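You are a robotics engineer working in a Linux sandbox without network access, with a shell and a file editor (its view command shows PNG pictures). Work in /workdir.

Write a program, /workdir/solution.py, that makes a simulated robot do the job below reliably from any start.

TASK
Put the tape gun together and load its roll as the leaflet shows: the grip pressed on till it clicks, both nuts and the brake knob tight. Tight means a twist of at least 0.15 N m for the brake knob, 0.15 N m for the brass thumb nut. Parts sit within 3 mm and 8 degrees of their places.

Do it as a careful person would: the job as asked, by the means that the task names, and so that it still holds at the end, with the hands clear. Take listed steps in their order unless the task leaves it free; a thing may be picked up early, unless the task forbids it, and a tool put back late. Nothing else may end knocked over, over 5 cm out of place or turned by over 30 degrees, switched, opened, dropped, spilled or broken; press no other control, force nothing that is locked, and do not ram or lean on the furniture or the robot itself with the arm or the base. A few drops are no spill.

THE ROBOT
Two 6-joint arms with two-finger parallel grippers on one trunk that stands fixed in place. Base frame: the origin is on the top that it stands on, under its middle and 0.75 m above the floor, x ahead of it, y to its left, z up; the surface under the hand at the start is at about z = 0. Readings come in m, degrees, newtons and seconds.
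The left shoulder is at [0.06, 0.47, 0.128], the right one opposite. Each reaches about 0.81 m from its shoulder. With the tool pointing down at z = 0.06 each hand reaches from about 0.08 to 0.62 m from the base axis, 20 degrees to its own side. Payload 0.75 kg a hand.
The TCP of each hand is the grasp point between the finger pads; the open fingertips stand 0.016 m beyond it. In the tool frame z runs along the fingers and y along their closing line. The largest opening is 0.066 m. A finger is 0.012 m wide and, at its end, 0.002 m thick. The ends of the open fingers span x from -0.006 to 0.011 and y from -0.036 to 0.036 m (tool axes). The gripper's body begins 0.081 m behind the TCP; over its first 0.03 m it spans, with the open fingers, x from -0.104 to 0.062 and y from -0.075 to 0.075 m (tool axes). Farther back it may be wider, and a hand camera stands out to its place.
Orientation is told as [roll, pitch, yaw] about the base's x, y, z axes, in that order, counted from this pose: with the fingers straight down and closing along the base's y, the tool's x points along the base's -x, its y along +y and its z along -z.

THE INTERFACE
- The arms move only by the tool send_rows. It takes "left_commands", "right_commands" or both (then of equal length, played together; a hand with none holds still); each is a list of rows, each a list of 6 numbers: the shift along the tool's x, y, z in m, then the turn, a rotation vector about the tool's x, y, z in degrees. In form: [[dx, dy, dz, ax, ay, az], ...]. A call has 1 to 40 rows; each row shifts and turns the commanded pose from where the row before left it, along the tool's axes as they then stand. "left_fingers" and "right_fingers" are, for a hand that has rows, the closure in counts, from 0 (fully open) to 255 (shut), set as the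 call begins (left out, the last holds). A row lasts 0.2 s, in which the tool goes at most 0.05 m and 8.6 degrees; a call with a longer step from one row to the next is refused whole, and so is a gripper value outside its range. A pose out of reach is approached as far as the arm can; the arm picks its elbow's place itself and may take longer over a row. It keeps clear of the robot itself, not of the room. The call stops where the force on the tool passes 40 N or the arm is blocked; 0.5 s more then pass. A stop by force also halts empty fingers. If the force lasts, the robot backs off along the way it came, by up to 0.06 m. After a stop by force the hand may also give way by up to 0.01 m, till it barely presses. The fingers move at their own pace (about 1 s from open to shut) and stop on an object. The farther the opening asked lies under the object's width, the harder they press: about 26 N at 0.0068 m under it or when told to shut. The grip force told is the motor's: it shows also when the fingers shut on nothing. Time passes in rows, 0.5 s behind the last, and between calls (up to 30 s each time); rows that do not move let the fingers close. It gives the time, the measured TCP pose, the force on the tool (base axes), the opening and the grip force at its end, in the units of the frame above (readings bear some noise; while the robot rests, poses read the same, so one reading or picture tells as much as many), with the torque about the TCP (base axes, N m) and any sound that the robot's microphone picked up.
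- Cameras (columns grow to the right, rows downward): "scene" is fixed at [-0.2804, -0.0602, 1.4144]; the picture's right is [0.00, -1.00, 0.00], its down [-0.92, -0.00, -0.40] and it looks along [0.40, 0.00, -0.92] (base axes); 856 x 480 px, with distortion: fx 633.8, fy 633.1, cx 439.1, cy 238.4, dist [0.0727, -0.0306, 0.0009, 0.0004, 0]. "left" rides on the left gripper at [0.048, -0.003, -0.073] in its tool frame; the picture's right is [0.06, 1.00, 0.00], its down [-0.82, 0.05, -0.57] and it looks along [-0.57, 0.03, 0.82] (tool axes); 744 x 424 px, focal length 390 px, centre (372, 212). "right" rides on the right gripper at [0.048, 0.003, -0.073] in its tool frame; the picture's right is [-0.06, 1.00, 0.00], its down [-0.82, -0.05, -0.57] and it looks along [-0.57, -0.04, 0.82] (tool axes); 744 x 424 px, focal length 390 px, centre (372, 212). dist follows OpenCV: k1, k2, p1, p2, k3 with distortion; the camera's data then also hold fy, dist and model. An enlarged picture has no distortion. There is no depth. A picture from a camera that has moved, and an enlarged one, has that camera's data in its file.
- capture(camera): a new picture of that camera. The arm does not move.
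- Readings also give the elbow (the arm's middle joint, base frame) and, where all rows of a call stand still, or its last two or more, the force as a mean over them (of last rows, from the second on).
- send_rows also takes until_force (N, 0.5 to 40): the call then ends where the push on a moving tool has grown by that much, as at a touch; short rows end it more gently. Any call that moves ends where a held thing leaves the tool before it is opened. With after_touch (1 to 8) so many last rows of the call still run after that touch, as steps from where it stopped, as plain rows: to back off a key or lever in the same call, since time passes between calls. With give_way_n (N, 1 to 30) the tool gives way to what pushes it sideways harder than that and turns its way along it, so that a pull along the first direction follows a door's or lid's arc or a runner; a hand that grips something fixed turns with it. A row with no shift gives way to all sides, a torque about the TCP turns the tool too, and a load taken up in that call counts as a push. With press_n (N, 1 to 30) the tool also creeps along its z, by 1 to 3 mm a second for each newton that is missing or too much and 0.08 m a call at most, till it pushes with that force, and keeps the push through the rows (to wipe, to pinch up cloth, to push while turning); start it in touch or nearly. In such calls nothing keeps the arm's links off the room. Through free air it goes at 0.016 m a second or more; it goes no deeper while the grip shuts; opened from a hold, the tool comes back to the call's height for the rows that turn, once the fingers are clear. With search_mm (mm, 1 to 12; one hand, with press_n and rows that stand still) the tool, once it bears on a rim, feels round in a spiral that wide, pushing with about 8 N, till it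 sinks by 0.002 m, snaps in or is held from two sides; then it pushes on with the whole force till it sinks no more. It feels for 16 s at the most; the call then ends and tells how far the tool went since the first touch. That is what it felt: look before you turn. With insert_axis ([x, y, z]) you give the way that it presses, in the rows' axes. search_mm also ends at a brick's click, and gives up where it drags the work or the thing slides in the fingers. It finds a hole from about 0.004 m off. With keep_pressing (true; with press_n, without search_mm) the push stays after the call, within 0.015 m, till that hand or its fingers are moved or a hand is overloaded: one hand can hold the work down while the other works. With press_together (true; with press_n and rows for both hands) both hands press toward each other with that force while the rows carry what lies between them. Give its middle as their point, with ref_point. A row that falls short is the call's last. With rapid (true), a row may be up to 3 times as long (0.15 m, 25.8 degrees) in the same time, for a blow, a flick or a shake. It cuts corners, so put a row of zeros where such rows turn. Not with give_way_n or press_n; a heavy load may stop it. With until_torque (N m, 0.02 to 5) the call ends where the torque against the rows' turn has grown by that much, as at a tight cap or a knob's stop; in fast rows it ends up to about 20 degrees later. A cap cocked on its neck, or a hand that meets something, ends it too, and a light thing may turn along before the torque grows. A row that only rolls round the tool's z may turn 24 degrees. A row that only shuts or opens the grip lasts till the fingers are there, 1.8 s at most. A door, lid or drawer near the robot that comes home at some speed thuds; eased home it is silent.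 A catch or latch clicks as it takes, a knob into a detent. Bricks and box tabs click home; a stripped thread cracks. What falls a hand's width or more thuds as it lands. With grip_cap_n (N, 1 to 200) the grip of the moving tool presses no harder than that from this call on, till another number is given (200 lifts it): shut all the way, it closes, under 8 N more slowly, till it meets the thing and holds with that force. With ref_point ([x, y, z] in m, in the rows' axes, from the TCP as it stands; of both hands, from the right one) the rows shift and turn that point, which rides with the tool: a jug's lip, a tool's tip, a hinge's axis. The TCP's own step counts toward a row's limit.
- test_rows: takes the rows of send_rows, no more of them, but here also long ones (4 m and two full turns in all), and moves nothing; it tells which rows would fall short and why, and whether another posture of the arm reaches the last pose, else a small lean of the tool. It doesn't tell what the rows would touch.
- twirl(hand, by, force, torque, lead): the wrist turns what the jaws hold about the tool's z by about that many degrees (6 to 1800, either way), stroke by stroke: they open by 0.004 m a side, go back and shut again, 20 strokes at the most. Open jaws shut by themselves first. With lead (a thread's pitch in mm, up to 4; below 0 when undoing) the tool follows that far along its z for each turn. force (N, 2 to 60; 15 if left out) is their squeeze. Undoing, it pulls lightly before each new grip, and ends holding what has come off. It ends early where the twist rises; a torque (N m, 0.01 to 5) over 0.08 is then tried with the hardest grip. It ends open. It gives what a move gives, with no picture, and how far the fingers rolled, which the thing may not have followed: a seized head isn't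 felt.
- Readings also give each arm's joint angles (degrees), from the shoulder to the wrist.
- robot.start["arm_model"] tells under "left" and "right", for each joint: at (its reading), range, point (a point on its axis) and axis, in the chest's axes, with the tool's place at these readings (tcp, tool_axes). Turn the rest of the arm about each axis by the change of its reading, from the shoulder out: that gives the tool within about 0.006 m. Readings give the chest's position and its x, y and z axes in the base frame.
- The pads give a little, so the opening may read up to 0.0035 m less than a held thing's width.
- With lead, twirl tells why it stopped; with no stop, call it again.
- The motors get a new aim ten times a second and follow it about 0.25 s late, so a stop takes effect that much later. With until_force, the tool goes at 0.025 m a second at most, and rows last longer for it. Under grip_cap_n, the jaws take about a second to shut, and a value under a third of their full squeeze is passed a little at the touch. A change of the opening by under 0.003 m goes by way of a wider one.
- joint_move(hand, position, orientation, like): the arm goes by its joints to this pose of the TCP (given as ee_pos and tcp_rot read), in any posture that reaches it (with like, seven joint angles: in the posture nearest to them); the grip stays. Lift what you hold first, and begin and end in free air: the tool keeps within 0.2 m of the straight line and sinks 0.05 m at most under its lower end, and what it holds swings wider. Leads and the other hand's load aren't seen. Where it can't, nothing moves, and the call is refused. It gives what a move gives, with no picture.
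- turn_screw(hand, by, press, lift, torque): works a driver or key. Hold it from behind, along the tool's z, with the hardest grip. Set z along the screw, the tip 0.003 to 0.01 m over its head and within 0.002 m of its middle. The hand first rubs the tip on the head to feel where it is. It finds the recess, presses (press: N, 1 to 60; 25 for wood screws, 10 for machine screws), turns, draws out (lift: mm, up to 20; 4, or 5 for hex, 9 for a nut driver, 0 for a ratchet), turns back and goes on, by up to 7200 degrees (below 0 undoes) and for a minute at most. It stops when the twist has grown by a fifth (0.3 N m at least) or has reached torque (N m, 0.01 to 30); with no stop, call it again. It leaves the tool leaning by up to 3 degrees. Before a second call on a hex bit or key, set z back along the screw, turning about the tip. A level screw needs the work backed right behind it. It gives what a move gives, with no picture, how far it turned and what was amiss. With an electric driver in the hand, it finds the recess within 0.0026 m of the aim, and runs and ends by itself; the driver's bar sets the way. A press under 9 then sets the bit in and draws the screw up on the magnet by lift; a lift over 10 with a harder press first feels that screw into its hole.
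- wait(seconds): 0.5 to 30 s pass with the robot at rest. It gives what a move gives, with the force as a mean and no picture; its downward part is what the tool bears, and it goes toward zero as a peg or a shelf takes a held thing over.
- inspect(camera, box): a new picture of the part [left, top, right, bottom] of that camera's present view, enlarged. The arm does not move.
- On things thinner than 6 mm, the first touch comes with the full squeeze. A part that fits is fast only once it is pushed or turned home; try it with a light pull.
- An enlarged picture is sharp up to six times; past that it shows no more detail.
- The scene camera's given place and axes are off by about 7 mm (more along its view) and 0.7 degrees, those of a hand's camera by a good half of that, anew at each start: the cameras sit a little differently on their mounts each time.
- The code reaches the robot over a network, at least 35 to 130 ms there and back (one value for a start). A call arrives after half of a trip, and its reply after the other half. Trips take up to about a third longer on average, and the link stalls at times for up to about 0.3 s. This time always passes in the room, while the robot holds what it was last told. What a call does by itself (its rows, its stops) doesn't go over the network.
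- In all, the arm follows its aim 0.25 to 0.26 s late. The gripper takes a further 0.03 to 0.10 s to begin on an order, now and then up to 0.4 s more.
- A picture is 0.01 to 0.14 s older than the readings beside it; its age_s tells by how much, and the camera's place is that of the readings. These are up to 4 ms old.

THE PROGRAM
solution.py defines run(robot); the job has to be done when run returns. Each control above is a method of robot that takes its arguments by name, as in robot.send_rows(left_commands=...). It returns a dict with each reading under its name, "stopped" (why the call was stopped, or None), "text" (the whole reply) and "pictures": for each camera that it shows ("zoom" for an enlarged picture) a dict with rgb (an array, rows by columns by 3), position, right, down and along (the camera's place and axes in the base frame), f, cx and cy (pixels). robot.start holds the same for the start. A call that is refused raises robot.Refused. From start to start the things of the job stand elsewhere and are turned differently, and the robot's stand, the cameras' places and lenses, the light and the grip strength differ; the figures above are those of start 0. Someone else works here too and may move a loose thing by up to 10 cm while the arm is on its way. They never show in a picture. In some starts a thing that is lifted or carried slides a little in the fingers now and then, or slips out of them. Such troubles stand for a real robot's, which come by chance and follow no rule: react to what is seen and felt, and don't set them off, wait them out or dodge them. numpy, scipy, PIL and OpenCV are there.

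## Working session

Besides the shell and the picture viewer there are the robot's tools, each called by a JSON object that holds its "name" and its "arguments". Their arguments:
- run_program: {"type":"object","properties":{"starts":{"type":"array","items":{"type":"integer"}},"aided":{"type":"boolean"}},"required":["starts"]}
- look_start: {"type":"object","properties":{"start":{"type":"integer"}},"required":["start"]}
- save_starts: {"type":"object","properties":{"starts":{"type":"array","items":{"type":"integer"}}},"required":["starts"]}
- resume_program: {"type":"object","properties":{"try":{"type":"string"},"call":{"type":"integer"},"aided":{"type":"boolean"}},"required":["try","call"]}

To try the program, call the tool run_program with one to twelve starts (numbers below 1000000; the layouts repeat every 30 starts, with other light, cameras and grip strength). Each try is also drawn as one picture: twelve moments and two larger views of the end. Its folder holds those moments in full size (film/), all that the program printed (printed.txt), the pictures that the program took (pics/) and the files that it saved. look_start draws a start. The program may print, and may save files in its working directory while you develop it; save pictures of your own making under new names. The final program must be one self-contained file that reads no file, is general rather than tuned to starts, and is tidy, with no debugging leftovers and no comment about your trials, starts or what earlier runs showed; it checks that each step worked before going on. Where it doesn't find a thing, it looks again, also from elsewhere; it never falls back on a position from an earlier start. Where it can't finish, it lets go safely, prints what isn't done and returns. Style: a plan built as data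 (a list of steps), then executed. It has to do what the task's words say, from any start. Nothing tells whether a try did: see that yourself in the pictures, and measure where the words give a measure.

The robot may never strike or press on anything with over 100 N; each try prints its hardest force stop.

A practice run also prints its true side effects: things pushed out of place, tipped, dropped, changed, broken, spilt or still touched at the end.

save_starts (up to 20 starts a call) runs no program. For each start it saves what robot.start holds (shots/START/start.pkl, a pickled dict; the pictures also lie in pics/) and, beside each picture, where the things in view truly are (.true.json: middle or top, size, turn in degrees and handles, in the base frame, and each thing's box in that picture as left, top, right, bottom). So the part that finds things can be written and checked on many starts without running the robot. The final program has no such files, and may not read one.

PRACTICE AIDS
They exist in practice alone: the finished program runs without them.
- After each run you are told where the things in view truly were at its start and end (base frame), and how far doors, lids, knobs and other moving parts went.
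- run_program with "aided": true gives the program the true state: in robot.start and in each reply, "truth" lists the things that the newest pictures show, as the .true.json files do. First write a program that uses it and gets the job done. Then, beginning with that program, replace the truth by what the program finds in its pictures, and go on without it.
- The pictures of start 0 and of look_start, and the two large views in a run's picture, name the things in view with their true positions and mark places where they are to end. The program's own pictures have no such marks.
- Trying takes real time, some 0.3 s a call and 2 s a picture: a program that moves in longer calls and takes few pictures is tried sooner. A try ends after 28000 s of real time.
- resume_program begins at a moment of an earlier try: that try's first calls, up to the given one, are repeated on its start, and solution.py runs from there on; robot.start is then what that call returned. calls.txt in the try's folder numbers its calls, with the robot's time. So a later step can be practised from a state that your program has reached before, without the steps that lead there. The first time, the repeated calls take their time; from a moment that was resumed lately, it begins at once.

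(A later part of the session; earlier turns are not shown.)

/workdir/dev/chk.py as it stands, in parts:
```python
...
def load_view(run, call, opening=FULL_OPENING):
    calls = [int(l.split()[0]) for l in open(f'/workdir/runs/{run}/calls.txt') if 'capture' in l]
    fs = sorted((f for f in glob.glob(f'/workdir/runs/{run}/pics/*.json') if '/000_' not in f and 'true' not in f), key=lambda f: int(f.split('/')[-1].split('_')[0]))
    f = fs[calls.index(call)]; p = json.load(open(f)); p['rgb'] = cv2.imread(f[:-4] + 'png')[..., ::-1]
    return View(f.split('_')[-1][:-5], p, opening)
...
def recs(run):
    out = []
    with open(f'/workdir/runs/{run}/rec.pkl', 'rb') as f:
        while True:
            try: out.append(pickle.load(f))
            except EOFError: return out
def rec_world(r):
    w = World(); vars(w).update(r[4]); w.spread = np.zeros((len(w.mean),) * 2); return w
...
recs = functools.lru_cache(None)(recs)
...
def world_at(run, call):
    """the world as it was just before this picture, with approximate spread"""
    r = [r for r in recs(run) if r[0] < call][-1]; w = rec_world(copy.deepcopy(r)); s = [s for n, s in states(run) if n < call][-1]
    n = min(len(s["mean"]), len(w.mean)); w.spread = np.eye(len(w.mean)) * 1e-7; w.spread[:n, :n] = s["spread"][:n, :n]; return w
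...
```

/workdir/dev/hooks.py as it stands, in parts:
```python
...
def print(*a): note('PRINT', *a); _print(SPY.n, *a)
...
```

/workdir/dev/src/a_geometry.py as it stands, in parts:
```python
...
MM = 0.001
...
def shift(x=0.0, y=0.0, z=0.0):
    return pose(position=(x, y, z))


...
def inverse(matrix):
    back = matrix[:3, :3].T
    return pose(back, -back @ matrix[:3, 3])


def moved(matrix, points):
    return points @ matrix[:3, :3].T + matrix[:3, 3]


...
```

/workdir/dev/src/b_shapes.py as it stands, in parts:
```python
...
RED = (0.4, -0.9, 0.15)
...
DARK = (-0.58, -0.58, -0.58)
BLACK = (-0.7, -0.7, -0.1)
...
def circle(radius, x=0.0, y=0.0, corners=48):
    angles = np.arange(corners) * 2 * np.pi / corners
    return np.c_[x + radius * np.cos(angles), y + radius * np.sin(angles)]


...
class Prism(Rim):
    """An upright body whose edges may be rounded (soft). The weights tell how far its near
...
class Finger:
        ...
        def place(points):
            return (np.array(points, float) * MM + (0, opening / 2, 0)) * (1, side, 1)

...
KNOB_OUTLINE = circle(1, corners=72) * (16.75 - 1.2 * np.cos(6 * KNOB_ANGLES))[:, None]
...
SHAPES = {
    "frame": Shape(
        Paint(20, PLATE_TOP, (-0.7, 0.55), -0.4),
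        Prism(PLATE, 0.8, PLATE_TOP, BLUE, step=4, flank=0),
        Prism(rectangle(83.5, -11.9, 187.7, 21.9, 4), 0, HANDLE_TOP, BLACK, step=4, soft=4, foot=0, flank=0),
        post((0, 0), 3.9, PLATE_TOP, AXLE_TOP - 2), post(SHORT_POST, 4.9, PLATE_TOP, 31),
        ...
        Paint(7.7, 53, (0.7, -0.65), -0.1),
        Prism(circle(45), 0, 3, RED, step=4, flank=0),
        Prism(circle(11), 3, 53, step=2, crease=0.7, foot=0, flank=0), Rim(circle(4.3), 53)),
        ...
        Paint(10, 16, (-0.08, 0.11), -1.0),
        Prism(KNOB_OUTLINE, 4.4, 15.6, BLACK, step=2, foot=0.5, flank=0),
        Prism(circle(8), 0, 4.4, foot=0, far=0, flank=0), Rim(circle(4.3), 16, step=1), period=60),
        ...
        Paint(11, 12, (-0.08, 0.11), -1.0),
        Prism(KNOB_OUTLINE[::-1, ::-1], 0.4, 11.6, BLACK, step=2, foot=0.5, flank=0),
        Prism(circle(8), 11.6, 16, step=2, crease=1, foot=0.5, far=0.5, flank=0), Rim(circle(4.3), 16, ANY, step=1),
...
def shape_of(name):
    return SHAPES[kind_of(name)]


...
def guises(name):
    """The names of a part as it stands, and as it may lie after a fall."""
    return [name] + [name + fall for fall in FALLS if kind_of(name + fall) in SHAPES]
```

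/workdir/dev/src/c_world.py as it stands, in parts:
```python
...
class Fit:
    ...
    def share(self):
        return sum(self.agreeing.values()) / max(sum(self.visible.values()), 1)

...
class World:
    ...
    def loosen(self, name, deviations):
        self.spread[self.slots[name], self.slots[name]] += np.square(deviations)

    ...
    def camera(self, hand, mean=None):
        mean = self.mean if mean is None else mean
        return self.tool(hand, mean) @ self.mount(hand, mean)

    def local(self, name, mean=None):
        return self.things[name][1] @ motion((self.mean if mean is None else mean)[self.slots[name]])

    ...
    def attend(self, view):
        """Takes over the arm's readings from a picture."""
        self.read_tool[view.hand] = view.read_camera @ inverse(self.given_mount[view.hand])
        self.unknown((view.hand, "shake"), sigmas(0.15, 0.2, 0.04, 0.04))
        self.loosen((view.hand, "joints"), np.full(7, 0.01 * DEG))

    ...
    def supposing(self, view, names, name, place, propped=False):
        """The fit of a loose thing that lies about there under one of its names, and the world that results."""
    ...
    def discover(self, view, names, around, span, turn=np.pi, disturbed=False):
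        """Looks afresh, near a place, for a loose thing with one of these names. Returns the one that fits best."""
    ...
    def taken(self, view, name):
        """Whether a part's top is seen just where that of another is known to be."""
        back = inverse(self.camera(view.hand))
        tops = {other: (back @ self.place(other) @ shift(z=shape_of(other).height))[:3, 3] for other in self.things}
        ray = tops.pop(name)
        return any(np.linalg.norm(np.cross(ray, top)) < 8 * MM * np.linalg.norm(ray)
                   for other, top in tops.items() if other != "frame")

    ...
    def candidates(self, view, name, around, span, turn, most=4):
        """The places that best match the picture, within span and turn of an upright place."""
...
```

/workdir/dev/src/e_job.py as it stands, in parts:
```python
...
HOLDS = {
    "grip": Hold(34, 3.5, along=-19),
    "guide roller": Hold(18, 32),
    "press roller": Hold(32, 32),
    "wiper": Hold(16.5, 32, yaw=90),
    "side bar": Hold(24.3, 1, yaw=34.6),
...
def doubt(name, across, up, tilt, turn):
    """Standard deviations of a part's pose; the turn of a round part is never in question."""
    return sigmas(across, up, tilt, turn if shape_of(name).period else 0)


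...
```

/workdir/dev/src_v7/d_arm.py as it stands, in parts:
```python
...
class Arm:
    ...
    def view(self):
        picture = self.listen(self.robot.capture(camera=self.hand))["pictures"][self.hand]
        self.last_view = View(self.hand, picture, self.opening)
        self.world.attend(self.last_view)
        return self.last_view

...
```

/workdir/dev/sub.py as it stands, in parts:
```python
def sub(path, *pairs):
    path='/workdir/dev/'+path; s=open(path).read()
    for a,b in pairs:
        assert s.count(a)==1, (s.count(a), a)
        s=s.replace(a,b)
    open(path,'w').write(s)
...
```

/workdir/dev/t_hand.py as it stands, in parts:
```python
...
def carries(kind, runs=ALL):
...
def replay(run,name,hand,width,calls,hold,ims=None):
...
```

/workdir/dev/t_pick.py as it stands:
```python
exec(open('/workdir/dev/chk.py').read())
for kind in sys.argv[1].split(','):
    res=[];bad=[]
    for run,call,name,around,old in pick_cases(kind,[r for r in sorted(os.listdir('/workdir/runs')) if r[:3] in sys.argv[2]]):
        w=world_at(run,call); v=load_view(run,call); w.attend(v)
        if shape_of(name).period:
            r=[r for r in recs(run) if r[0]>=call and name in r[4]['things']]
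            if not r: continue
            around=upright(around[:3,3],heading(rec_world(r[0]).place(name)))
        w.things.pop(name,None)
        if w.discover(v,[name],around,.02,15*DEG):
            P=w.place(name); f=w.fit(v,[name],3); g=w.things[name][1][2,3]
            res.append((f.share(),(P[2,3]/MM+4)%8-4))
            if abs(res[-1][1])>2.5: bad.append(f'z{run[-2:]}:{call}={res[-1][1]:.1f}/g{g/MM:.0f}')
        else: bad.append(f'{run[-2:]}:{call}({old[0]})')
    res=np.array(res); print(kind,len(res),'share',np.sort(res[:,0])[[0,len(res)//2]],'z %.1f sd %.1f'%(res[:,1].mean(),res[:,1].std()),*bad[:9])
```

```bash
cd /workdir; cat > /tmp/e.py <<'EOF'
exec(open('/workdir/dev/sub.py').read())
sub('src/b_shapes.py',('Prism(circle(45), 0, 3, RED, step=4, flank=0),','Prism(circle(45), 0, 3, step=4, flank=0),'))
sub('src/c_world.py',('''        """Whether a part's top is seen just where that of another is known to be."""
        back = inverse(self.camera(view.hand))
''','''        """Whether a part would reach into the frame, or its top is seen just where that of another is known to be."""
        points = moved(inverse(self.place("frame")) @ self.place(name), shape_of(name).points)
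        depths = [-(points @ planes[:, :3].T + planes[:, 3]).max(1) for planes in shape_of("frame").solids]
        if (np.max(depths, axis=0) > 2 * MM).mean() > 0.1:
            return True
        back = inverse(self.camera(view.hand))
'''))
EOF
python3 /tmp/e.py; cat dev/core.py | head -20; cat > /tmp/t1.py <<'EOF'
exec(open('/workdir/dev/chk.py').read())
p=shape_of('frame').points
print('frame in itself',(np.max([-(p@pl[:,:3].T+pl[:,3]).max(1) for pl in shape_of('frame').solids],0)>2*MM).mean())
run='034_start10'
for tint in (BLACK,DARK):
  for k in ('knob','knob upside down'): SHAPES[k].pieces[0].tint=tint
  for call in (194,196,198,200):
    w=world_at(run,call); v=load_view(run,call); w.attend(v)
    for g in guises('knob'): w.things.pop(g,None)
    w0=copy.deepcopy(w)
    g=w.discover(v,guises('knob'),shift(.246,-.026,.008),0.14,disturbed=True)
    fit,t=w0.supposing(v,['knob'],'knob',shift(0.247,-.026,0.004))
    print(tint,call,g,g and np.round(w.place(g)[:3,3]*1e3),g and round(w.fit(v,[g],3).share(),2),'| true',round(fit.share(),2),w0.candidates(v,'knob',shift(.246,-.026,.008),0.14,np.pi)[:1] and [np.round(c[:2,3]*1e3) for c in w0.candidates(v,'knob',shift(.246,-.026,.008),0.14,np.pi)])
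EOF
python3 /tmp/t1.py; cat dev/t_seat.py
```

```text
import glob, pickle, json, os, sys, time
for _f in sorted(glob.glob('/workdir/dev/src/*.py')) + ['/workdir/dev/viz.py']: exec(compile(open(_f).read(), _f, 'exec'))
sys.path.insert(0, '/workdir/dev')
from sheet import sheet
np.set_printoptions(precision=2, suppress=True, linewidth=200)
def read_pose(r, h): return pose(Rotation.from_euler('xyz', r[h + '_tcp_rot'], degrees=True).as_matrix(), r[h + '_ee_pos']) @ DOWN
TRUE = {'tape gun frame': ('frame', (-77, 54)), 'red grip shell': ('grip', (0, 0)), 'white guide roller': ('guide roller', (0, 0)), 'black press roller': ('press roller', (0, 0)), 'yellow tape wiper': ('wiper', (11, 0)), 'blue side bar': ('side bar', (5, -10)), 'brass thumb nut': ('nut', (0, 0)), 'green brake washer': ('washer', (0, 0)), 'orange roll hub': ('hub', (0, 0)), 'brown tape roll': ('roll', (0, 0)), 'white retaining disc': ('disc', (0, 0)), 'brake spring': ('spring', (0, 0)), 'brake knob': ('knob', (0, 0))}
def truth_poses(truth):
    out = {}
    for t in truth:
        if t['name'] in TRUE:
            n, o = TRUE[t['name']]
            if n == 'nut': n = 'second nut' if 'first nut' in out else 'first nut'
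            out[n] = upright((*t['centre'][:2], t['foot_top_z'][0]), t['yaw'] * DEG) @ shift(o[0] * MM, o[1] * MM)
    return out
frame in itself 0.011326860841423949
(-0.7, -0.7, -0.1) 194 knob [247. -26.   5.] 0.77 | true 0.6 [array([245., -26.]), array([245., -26.]), array([246., -26.]), array([245., -26.])]
(-0.7, -0.7, -0.1) 196 None None None | true 0.51 [array([ 323., -114.]), array([248., -26.]), array([ 323., -114.]), array([246., -26.])]
(-0.7, -0.7, -0.1) 198 knob [246. -27.   4.] 0.84 | true 0.58 [array([246., -29.]), array([ 311., -124.]), array([246., -29.]), array([ 315., -126.])]
(-0.7, -0.7, -0.1) 200 knob on its side [ 310. -107.   20.] 0.78 | true 0.0 [array([ 321., -112.]), array([ 318., -111.]), array([ 318., -109.]), array([302., -55.])]
(-0.58, -0.58, -0.58) 194 knob [247. -26.   5.] 0.93 | true 0.65 [array([245., -26.]), array([245., -26.]), array([246., -26.]), array([246., -26.])]
(-0.58, -0.58, -0.58) 196 knob [247. -26.   5.] 0.81 | true 0.65 [array([246., -26.]), array([246., -26.]), array([246., -26.]), array([ 323., -114.])]
(-0.58, -0.58, -0.58) 198 knob [246. -26.   4.] 0.94 | true 0.66 [array([246., -29.]), array([246., -29.]), array([246., -29.]), array([ 315., -126.])]
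(-0.58, -0.58, -0.58) 200 knob on its side [ 310. -107.   20.] 0.78 | true 0.0 [array([ 318., -109.]), array([ 321., -114.]), array([ 320., -112.])]
exec(open('/workdir/dev/chk.py').read())
import sys, os
def cases(prefixes):
    for run in sorted(r for p in prefixes for r in os.listdir('/workdir/runs') if r.startswith(p)):
        try: R = recs(run)
        except Exception: continue
        last = {}
        for r in R: last[r[0]] = r if ('frame' in r[3] or 'disc' in r[3] or r[0] not in last) else last[r[0]]
        on = False; n = {True: 0, False: 0}
        for r in last.values():
            th = r[4]['things']
            if 'disc' in th and th['disc'][0] == 'frame' and 'knob' in th and th['knob'][0] is None and not any(p in HANDS for p, _ in th.values()) and ('disc' in r[3] or 'roll' in r[3]):
                t = [t for t in r[5] if t['name'] == 'brake spring']
                on = bool(t) and t[0]['foot_top_z'][0] > 0.06
                n[on] += 1
                if n[on] <= 4: yield run, r, on
def load(prefixes):
    out = []
    for run, r, on in cases(prefixes):
        w = rec_world(copy.deepcopy(r)); v = load_view(run, r[0], r[2])
        w.put('spring', 'frame', seats('spring')[0], doubt('spring', 0.6, 2, 1, 3))
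        rel = inverse(w.camera(v.hand)) @ w.place('spring')
        if v.holds(v.pixels(rel[:3, 3]), 30): out.append((run, r[0], on, w, v))
    return out
if __name__ == '__main__':
    C = load(sys.argv[1:]); pickle.dump([(a, b, c, vars(w), v.hand, v.opening) for a, b, c, w, v in C], open('/tmp/seat.pkl', 'wb'))
    print(sum(c[2] for c in C), len(C))
    grid([crop(w, v, 'spring', 16, 130, False, f'{run[-2:]} {n} {int(on)}') for run, n, on, w, v in sorted(C, key=lambda c: c[2])][:120], 12)
```

```bash
cd /workdir; cat > /tmp/t2.py <<'EOF'
import sys
src=open('/workdir/dev/t_pick.py').read()
head,rest=src.split('\n',1)
exec(head)
for tint in (BLACK,DARK):
    SHAPES['knob'].pieces[0].tint=tint
    exec(rest)
EOF
python3 /tmp/t2.py knob 028,032,033 &
cat > /tmp/t3.py <<'EOF'
__name__='x'
exec(open('/workdir/dev/t_hand.py').read())
runs=[r for r in sorted(os.listdir('/workdir/runs')) if r[:3] in ('033',)]
for tint in (BLACK,DARK):
    SHAPES['knob'].pieces[0].tint=tint; tot=[]
    for run,name,hand,width,calls in carries('knob',runs):
        if not calls: continue
        tot.append(np.array(replay(run,name,hand,width,calls,HOLDS['knob']),float))
    a=np.vstack(tot); print(tint,len(tot),len(a),'failed',int((a[:,1]==0).sum()),'share',np.percentile(a[:,2],[0,5,25,50]).round(2),'xyz tilt mean',a[:,3:].mean(0).round(2),'sd',a[:,3:].std(0).round(2))
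    sh=[]
    for run in runs:
        R=[r for r in recs(run) if 'knob' in r[3] and r[4]['things'].get('knob',(None,))[0]=='frame'][::4]
        for r in R:
            w=rec_world(copy.deepcopy(r)); v=load_view(run,r[0],r[2]); w.loosen('knob',doubt('knob',.1,.7,.2,3)); f=w.fit(v,['knob'],4)
            sh.append((f.share(),(w.local('knob',f.mean)-w.local('knob'))[2,3]/MM))
    sh=np.array(sh); print('  on axle',len(sh),np.percentile(sh[:,0],[0,5,25,50]).round(2),sh[:,1].mean().round(2),sh[:,1].std().round(2))
EOF
time python3 /tmp/t3.py; wait
```

```text
knob 60 share [0.96 1.  ] z 1.4 sd 0.7 z63:933=2.6/g-0 85:929(T) 85:935(T) 85:939(T) 85:972(T) 85:975(T) 85:978(F) 85:981(T) 85:983(T)
knob 60 share [0.94 1.  ] z 1.3 sd 0.8 85:929(T) 85:935(T) 85:939(T) 85:972(T) 85:975(T) 85:978(F) 85:981(T) 85:983(T) 85:986(F)
(-0.7, -0.7, -0.1) 22 60 failed 0 share [0.56 0.6  0.84 0.88] xyz tilt mean [-0.12 -0.01 -0.12  1.04] sd [0.43 0.04 0.78 0.29]
  on axle 41 [0.79 0.84 0.9  0.94] -0.02 0.05
(-0.58, -0.58, -0.58) 22 60 failed 0 share [0.56 0.58 0.85 0.88] xyz tilt mean [-0.11 -0.01 -0.13  1.07] sd [0.43 0.04 0.77 0.3 ]
  on axle 41 [0.79 0.84 0.9  0.94] -0.02 0.05
real	1m34.164s
user	3m5.705s
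sys	0m0.804s
```

```bash
cd /workdir; cat > /tmp/e.py <<'EOF'
exec(open('/workdir/dev/sub.py').read())
sub('src/b_shapes.py',('Prism(KNOB_OUTLINE, 4.4, 15.6, BLACK,','Prism(KNOB_OUTLINE, 4.4, 15.6, DARK,'),('Prism(KNOB_OUTLINE[::-1, ::-1], 0.4, 11.6, BLACK,','Prism(KNOB_OUTLINE[::-1, ::-1], 0.4, 11.6, DARK,'))
EOF
python3 /tmp/e.py; cp -r dev/src dev/src_v8; cat dev/build.py; python3 dev/build.py final; python3 dev/lint.py solution.py; head -60 solution.py; grep -n "open(\|pickle\|truth\|SPY\|note(" solution.py; python3 -c "import sys; sys.path.insert(0,'/workdir'); import solution; print(len(solution.PLAN))"
```

```text
"""build.py final | build.py dev 'STEPS=range(3); RESUME=None'"""
import glob, sys
src = ''.join(open(f).read().rstrip('\n') + '\n\n\n' for f in sorted(glob.glob('/workdir/dev/src/*.py'))).rstrip('\n') + '\n'
if sys.argv[1] == 'dev':
    src += '\nSTEPS=range(21); RESUME=None; VERBOSE=False; WITHDRAW=True\n' + (sys.argv[2] if len(sys.argv) > 2 else '') + '\n' + open('/workdir/dev/viz.py').read() + open('/workdir/dev/hooks.py').read() + (open(sys.argv[3]).read() if len(sys.argv) > 3 else '')
compile(src, 'solution.py', 'exec'); open('/workdir/solution.py', 'w').write(src); print(len(src.split('\n')), 'lines')
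1911 lines
unused local eye in edges
unused local radius in __init__
unused local z in __init__
unused local eye in edges
unused local soft in support
unused local back in relatives
unused local share in accept
unused local link in find
unused local names in supposing
unused local points in taken
unused local back in taken
unused local joints in shake
unused local opening in finger_points
unused local hand in held_by
unused local but in obstacles
unused local hand in best_end
unused local grasp in best_end
unused local rise in best_end
unused local opening in best_end
unused local others in turning_places
unused local held in mount
long lines []
"""Puts the tape gun together as its leaflet shows.

The hand cameras match the outlines of known shapes. One Kalman filter holds
the places of all things together with the errors of the arms' joints and of
the cameras' mounts. The job is a list of steps (PLAN), each checked by sight
or by feel before the next begins. Lengths are in metres, in shapes in mm.
"""
import copy
import re
from dataclasses import dataclass
from itertools import chain, islice

import cv2
import numpy as np
from scipy.spatial import ConvexHull
from scipy.spatial.transform import Rotation

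MM = 0.001
DEG = np.pi / 180
HANDS = ("right", "left")
SIDE = {"left": 1, "right": -1}
OTHER = {"left": "right", "right": "left"}


class Trouble(Exception):
    """A step did not work out."""


# ------------------------------------------------------------------ poses

def pose(rotation=np.eye(3), position=(0, 0, 0)):
    matrix = np.eye(4)
    matrix[:3, :3] = rotation
    matrix[:3, 3] = position
    return matrix


def shift(x=0.0, y=0.0, z=0.0):
    return pose(position=(x, y, z))


def about_z(angle):
    c, s = np.cos(angle), np.sin(angle)
    return np.array([[c, -s, 0, 0], [s, c, 0, 0], [0, 0, 1, 0], [0, 0, 0, 1]])


def about_y(angle):
    c, s = np.cos(angle), np.sin(angle)
    return np.array([[c, 0, s, 0], [0, 1, 0, 0], [-s, 0, c, 0], [0, 0, 0, 1]])


def motion(six):
    """The pose made of a shift and a rotation vector."""
    return pose(cv2.Rodrigues(np.array(six[3:], float))[0], six[:3])


def rotation_vector(matrix):
    return Rotation.from_matrix(matrix[:3, :3]).as_rotvec()


21
```

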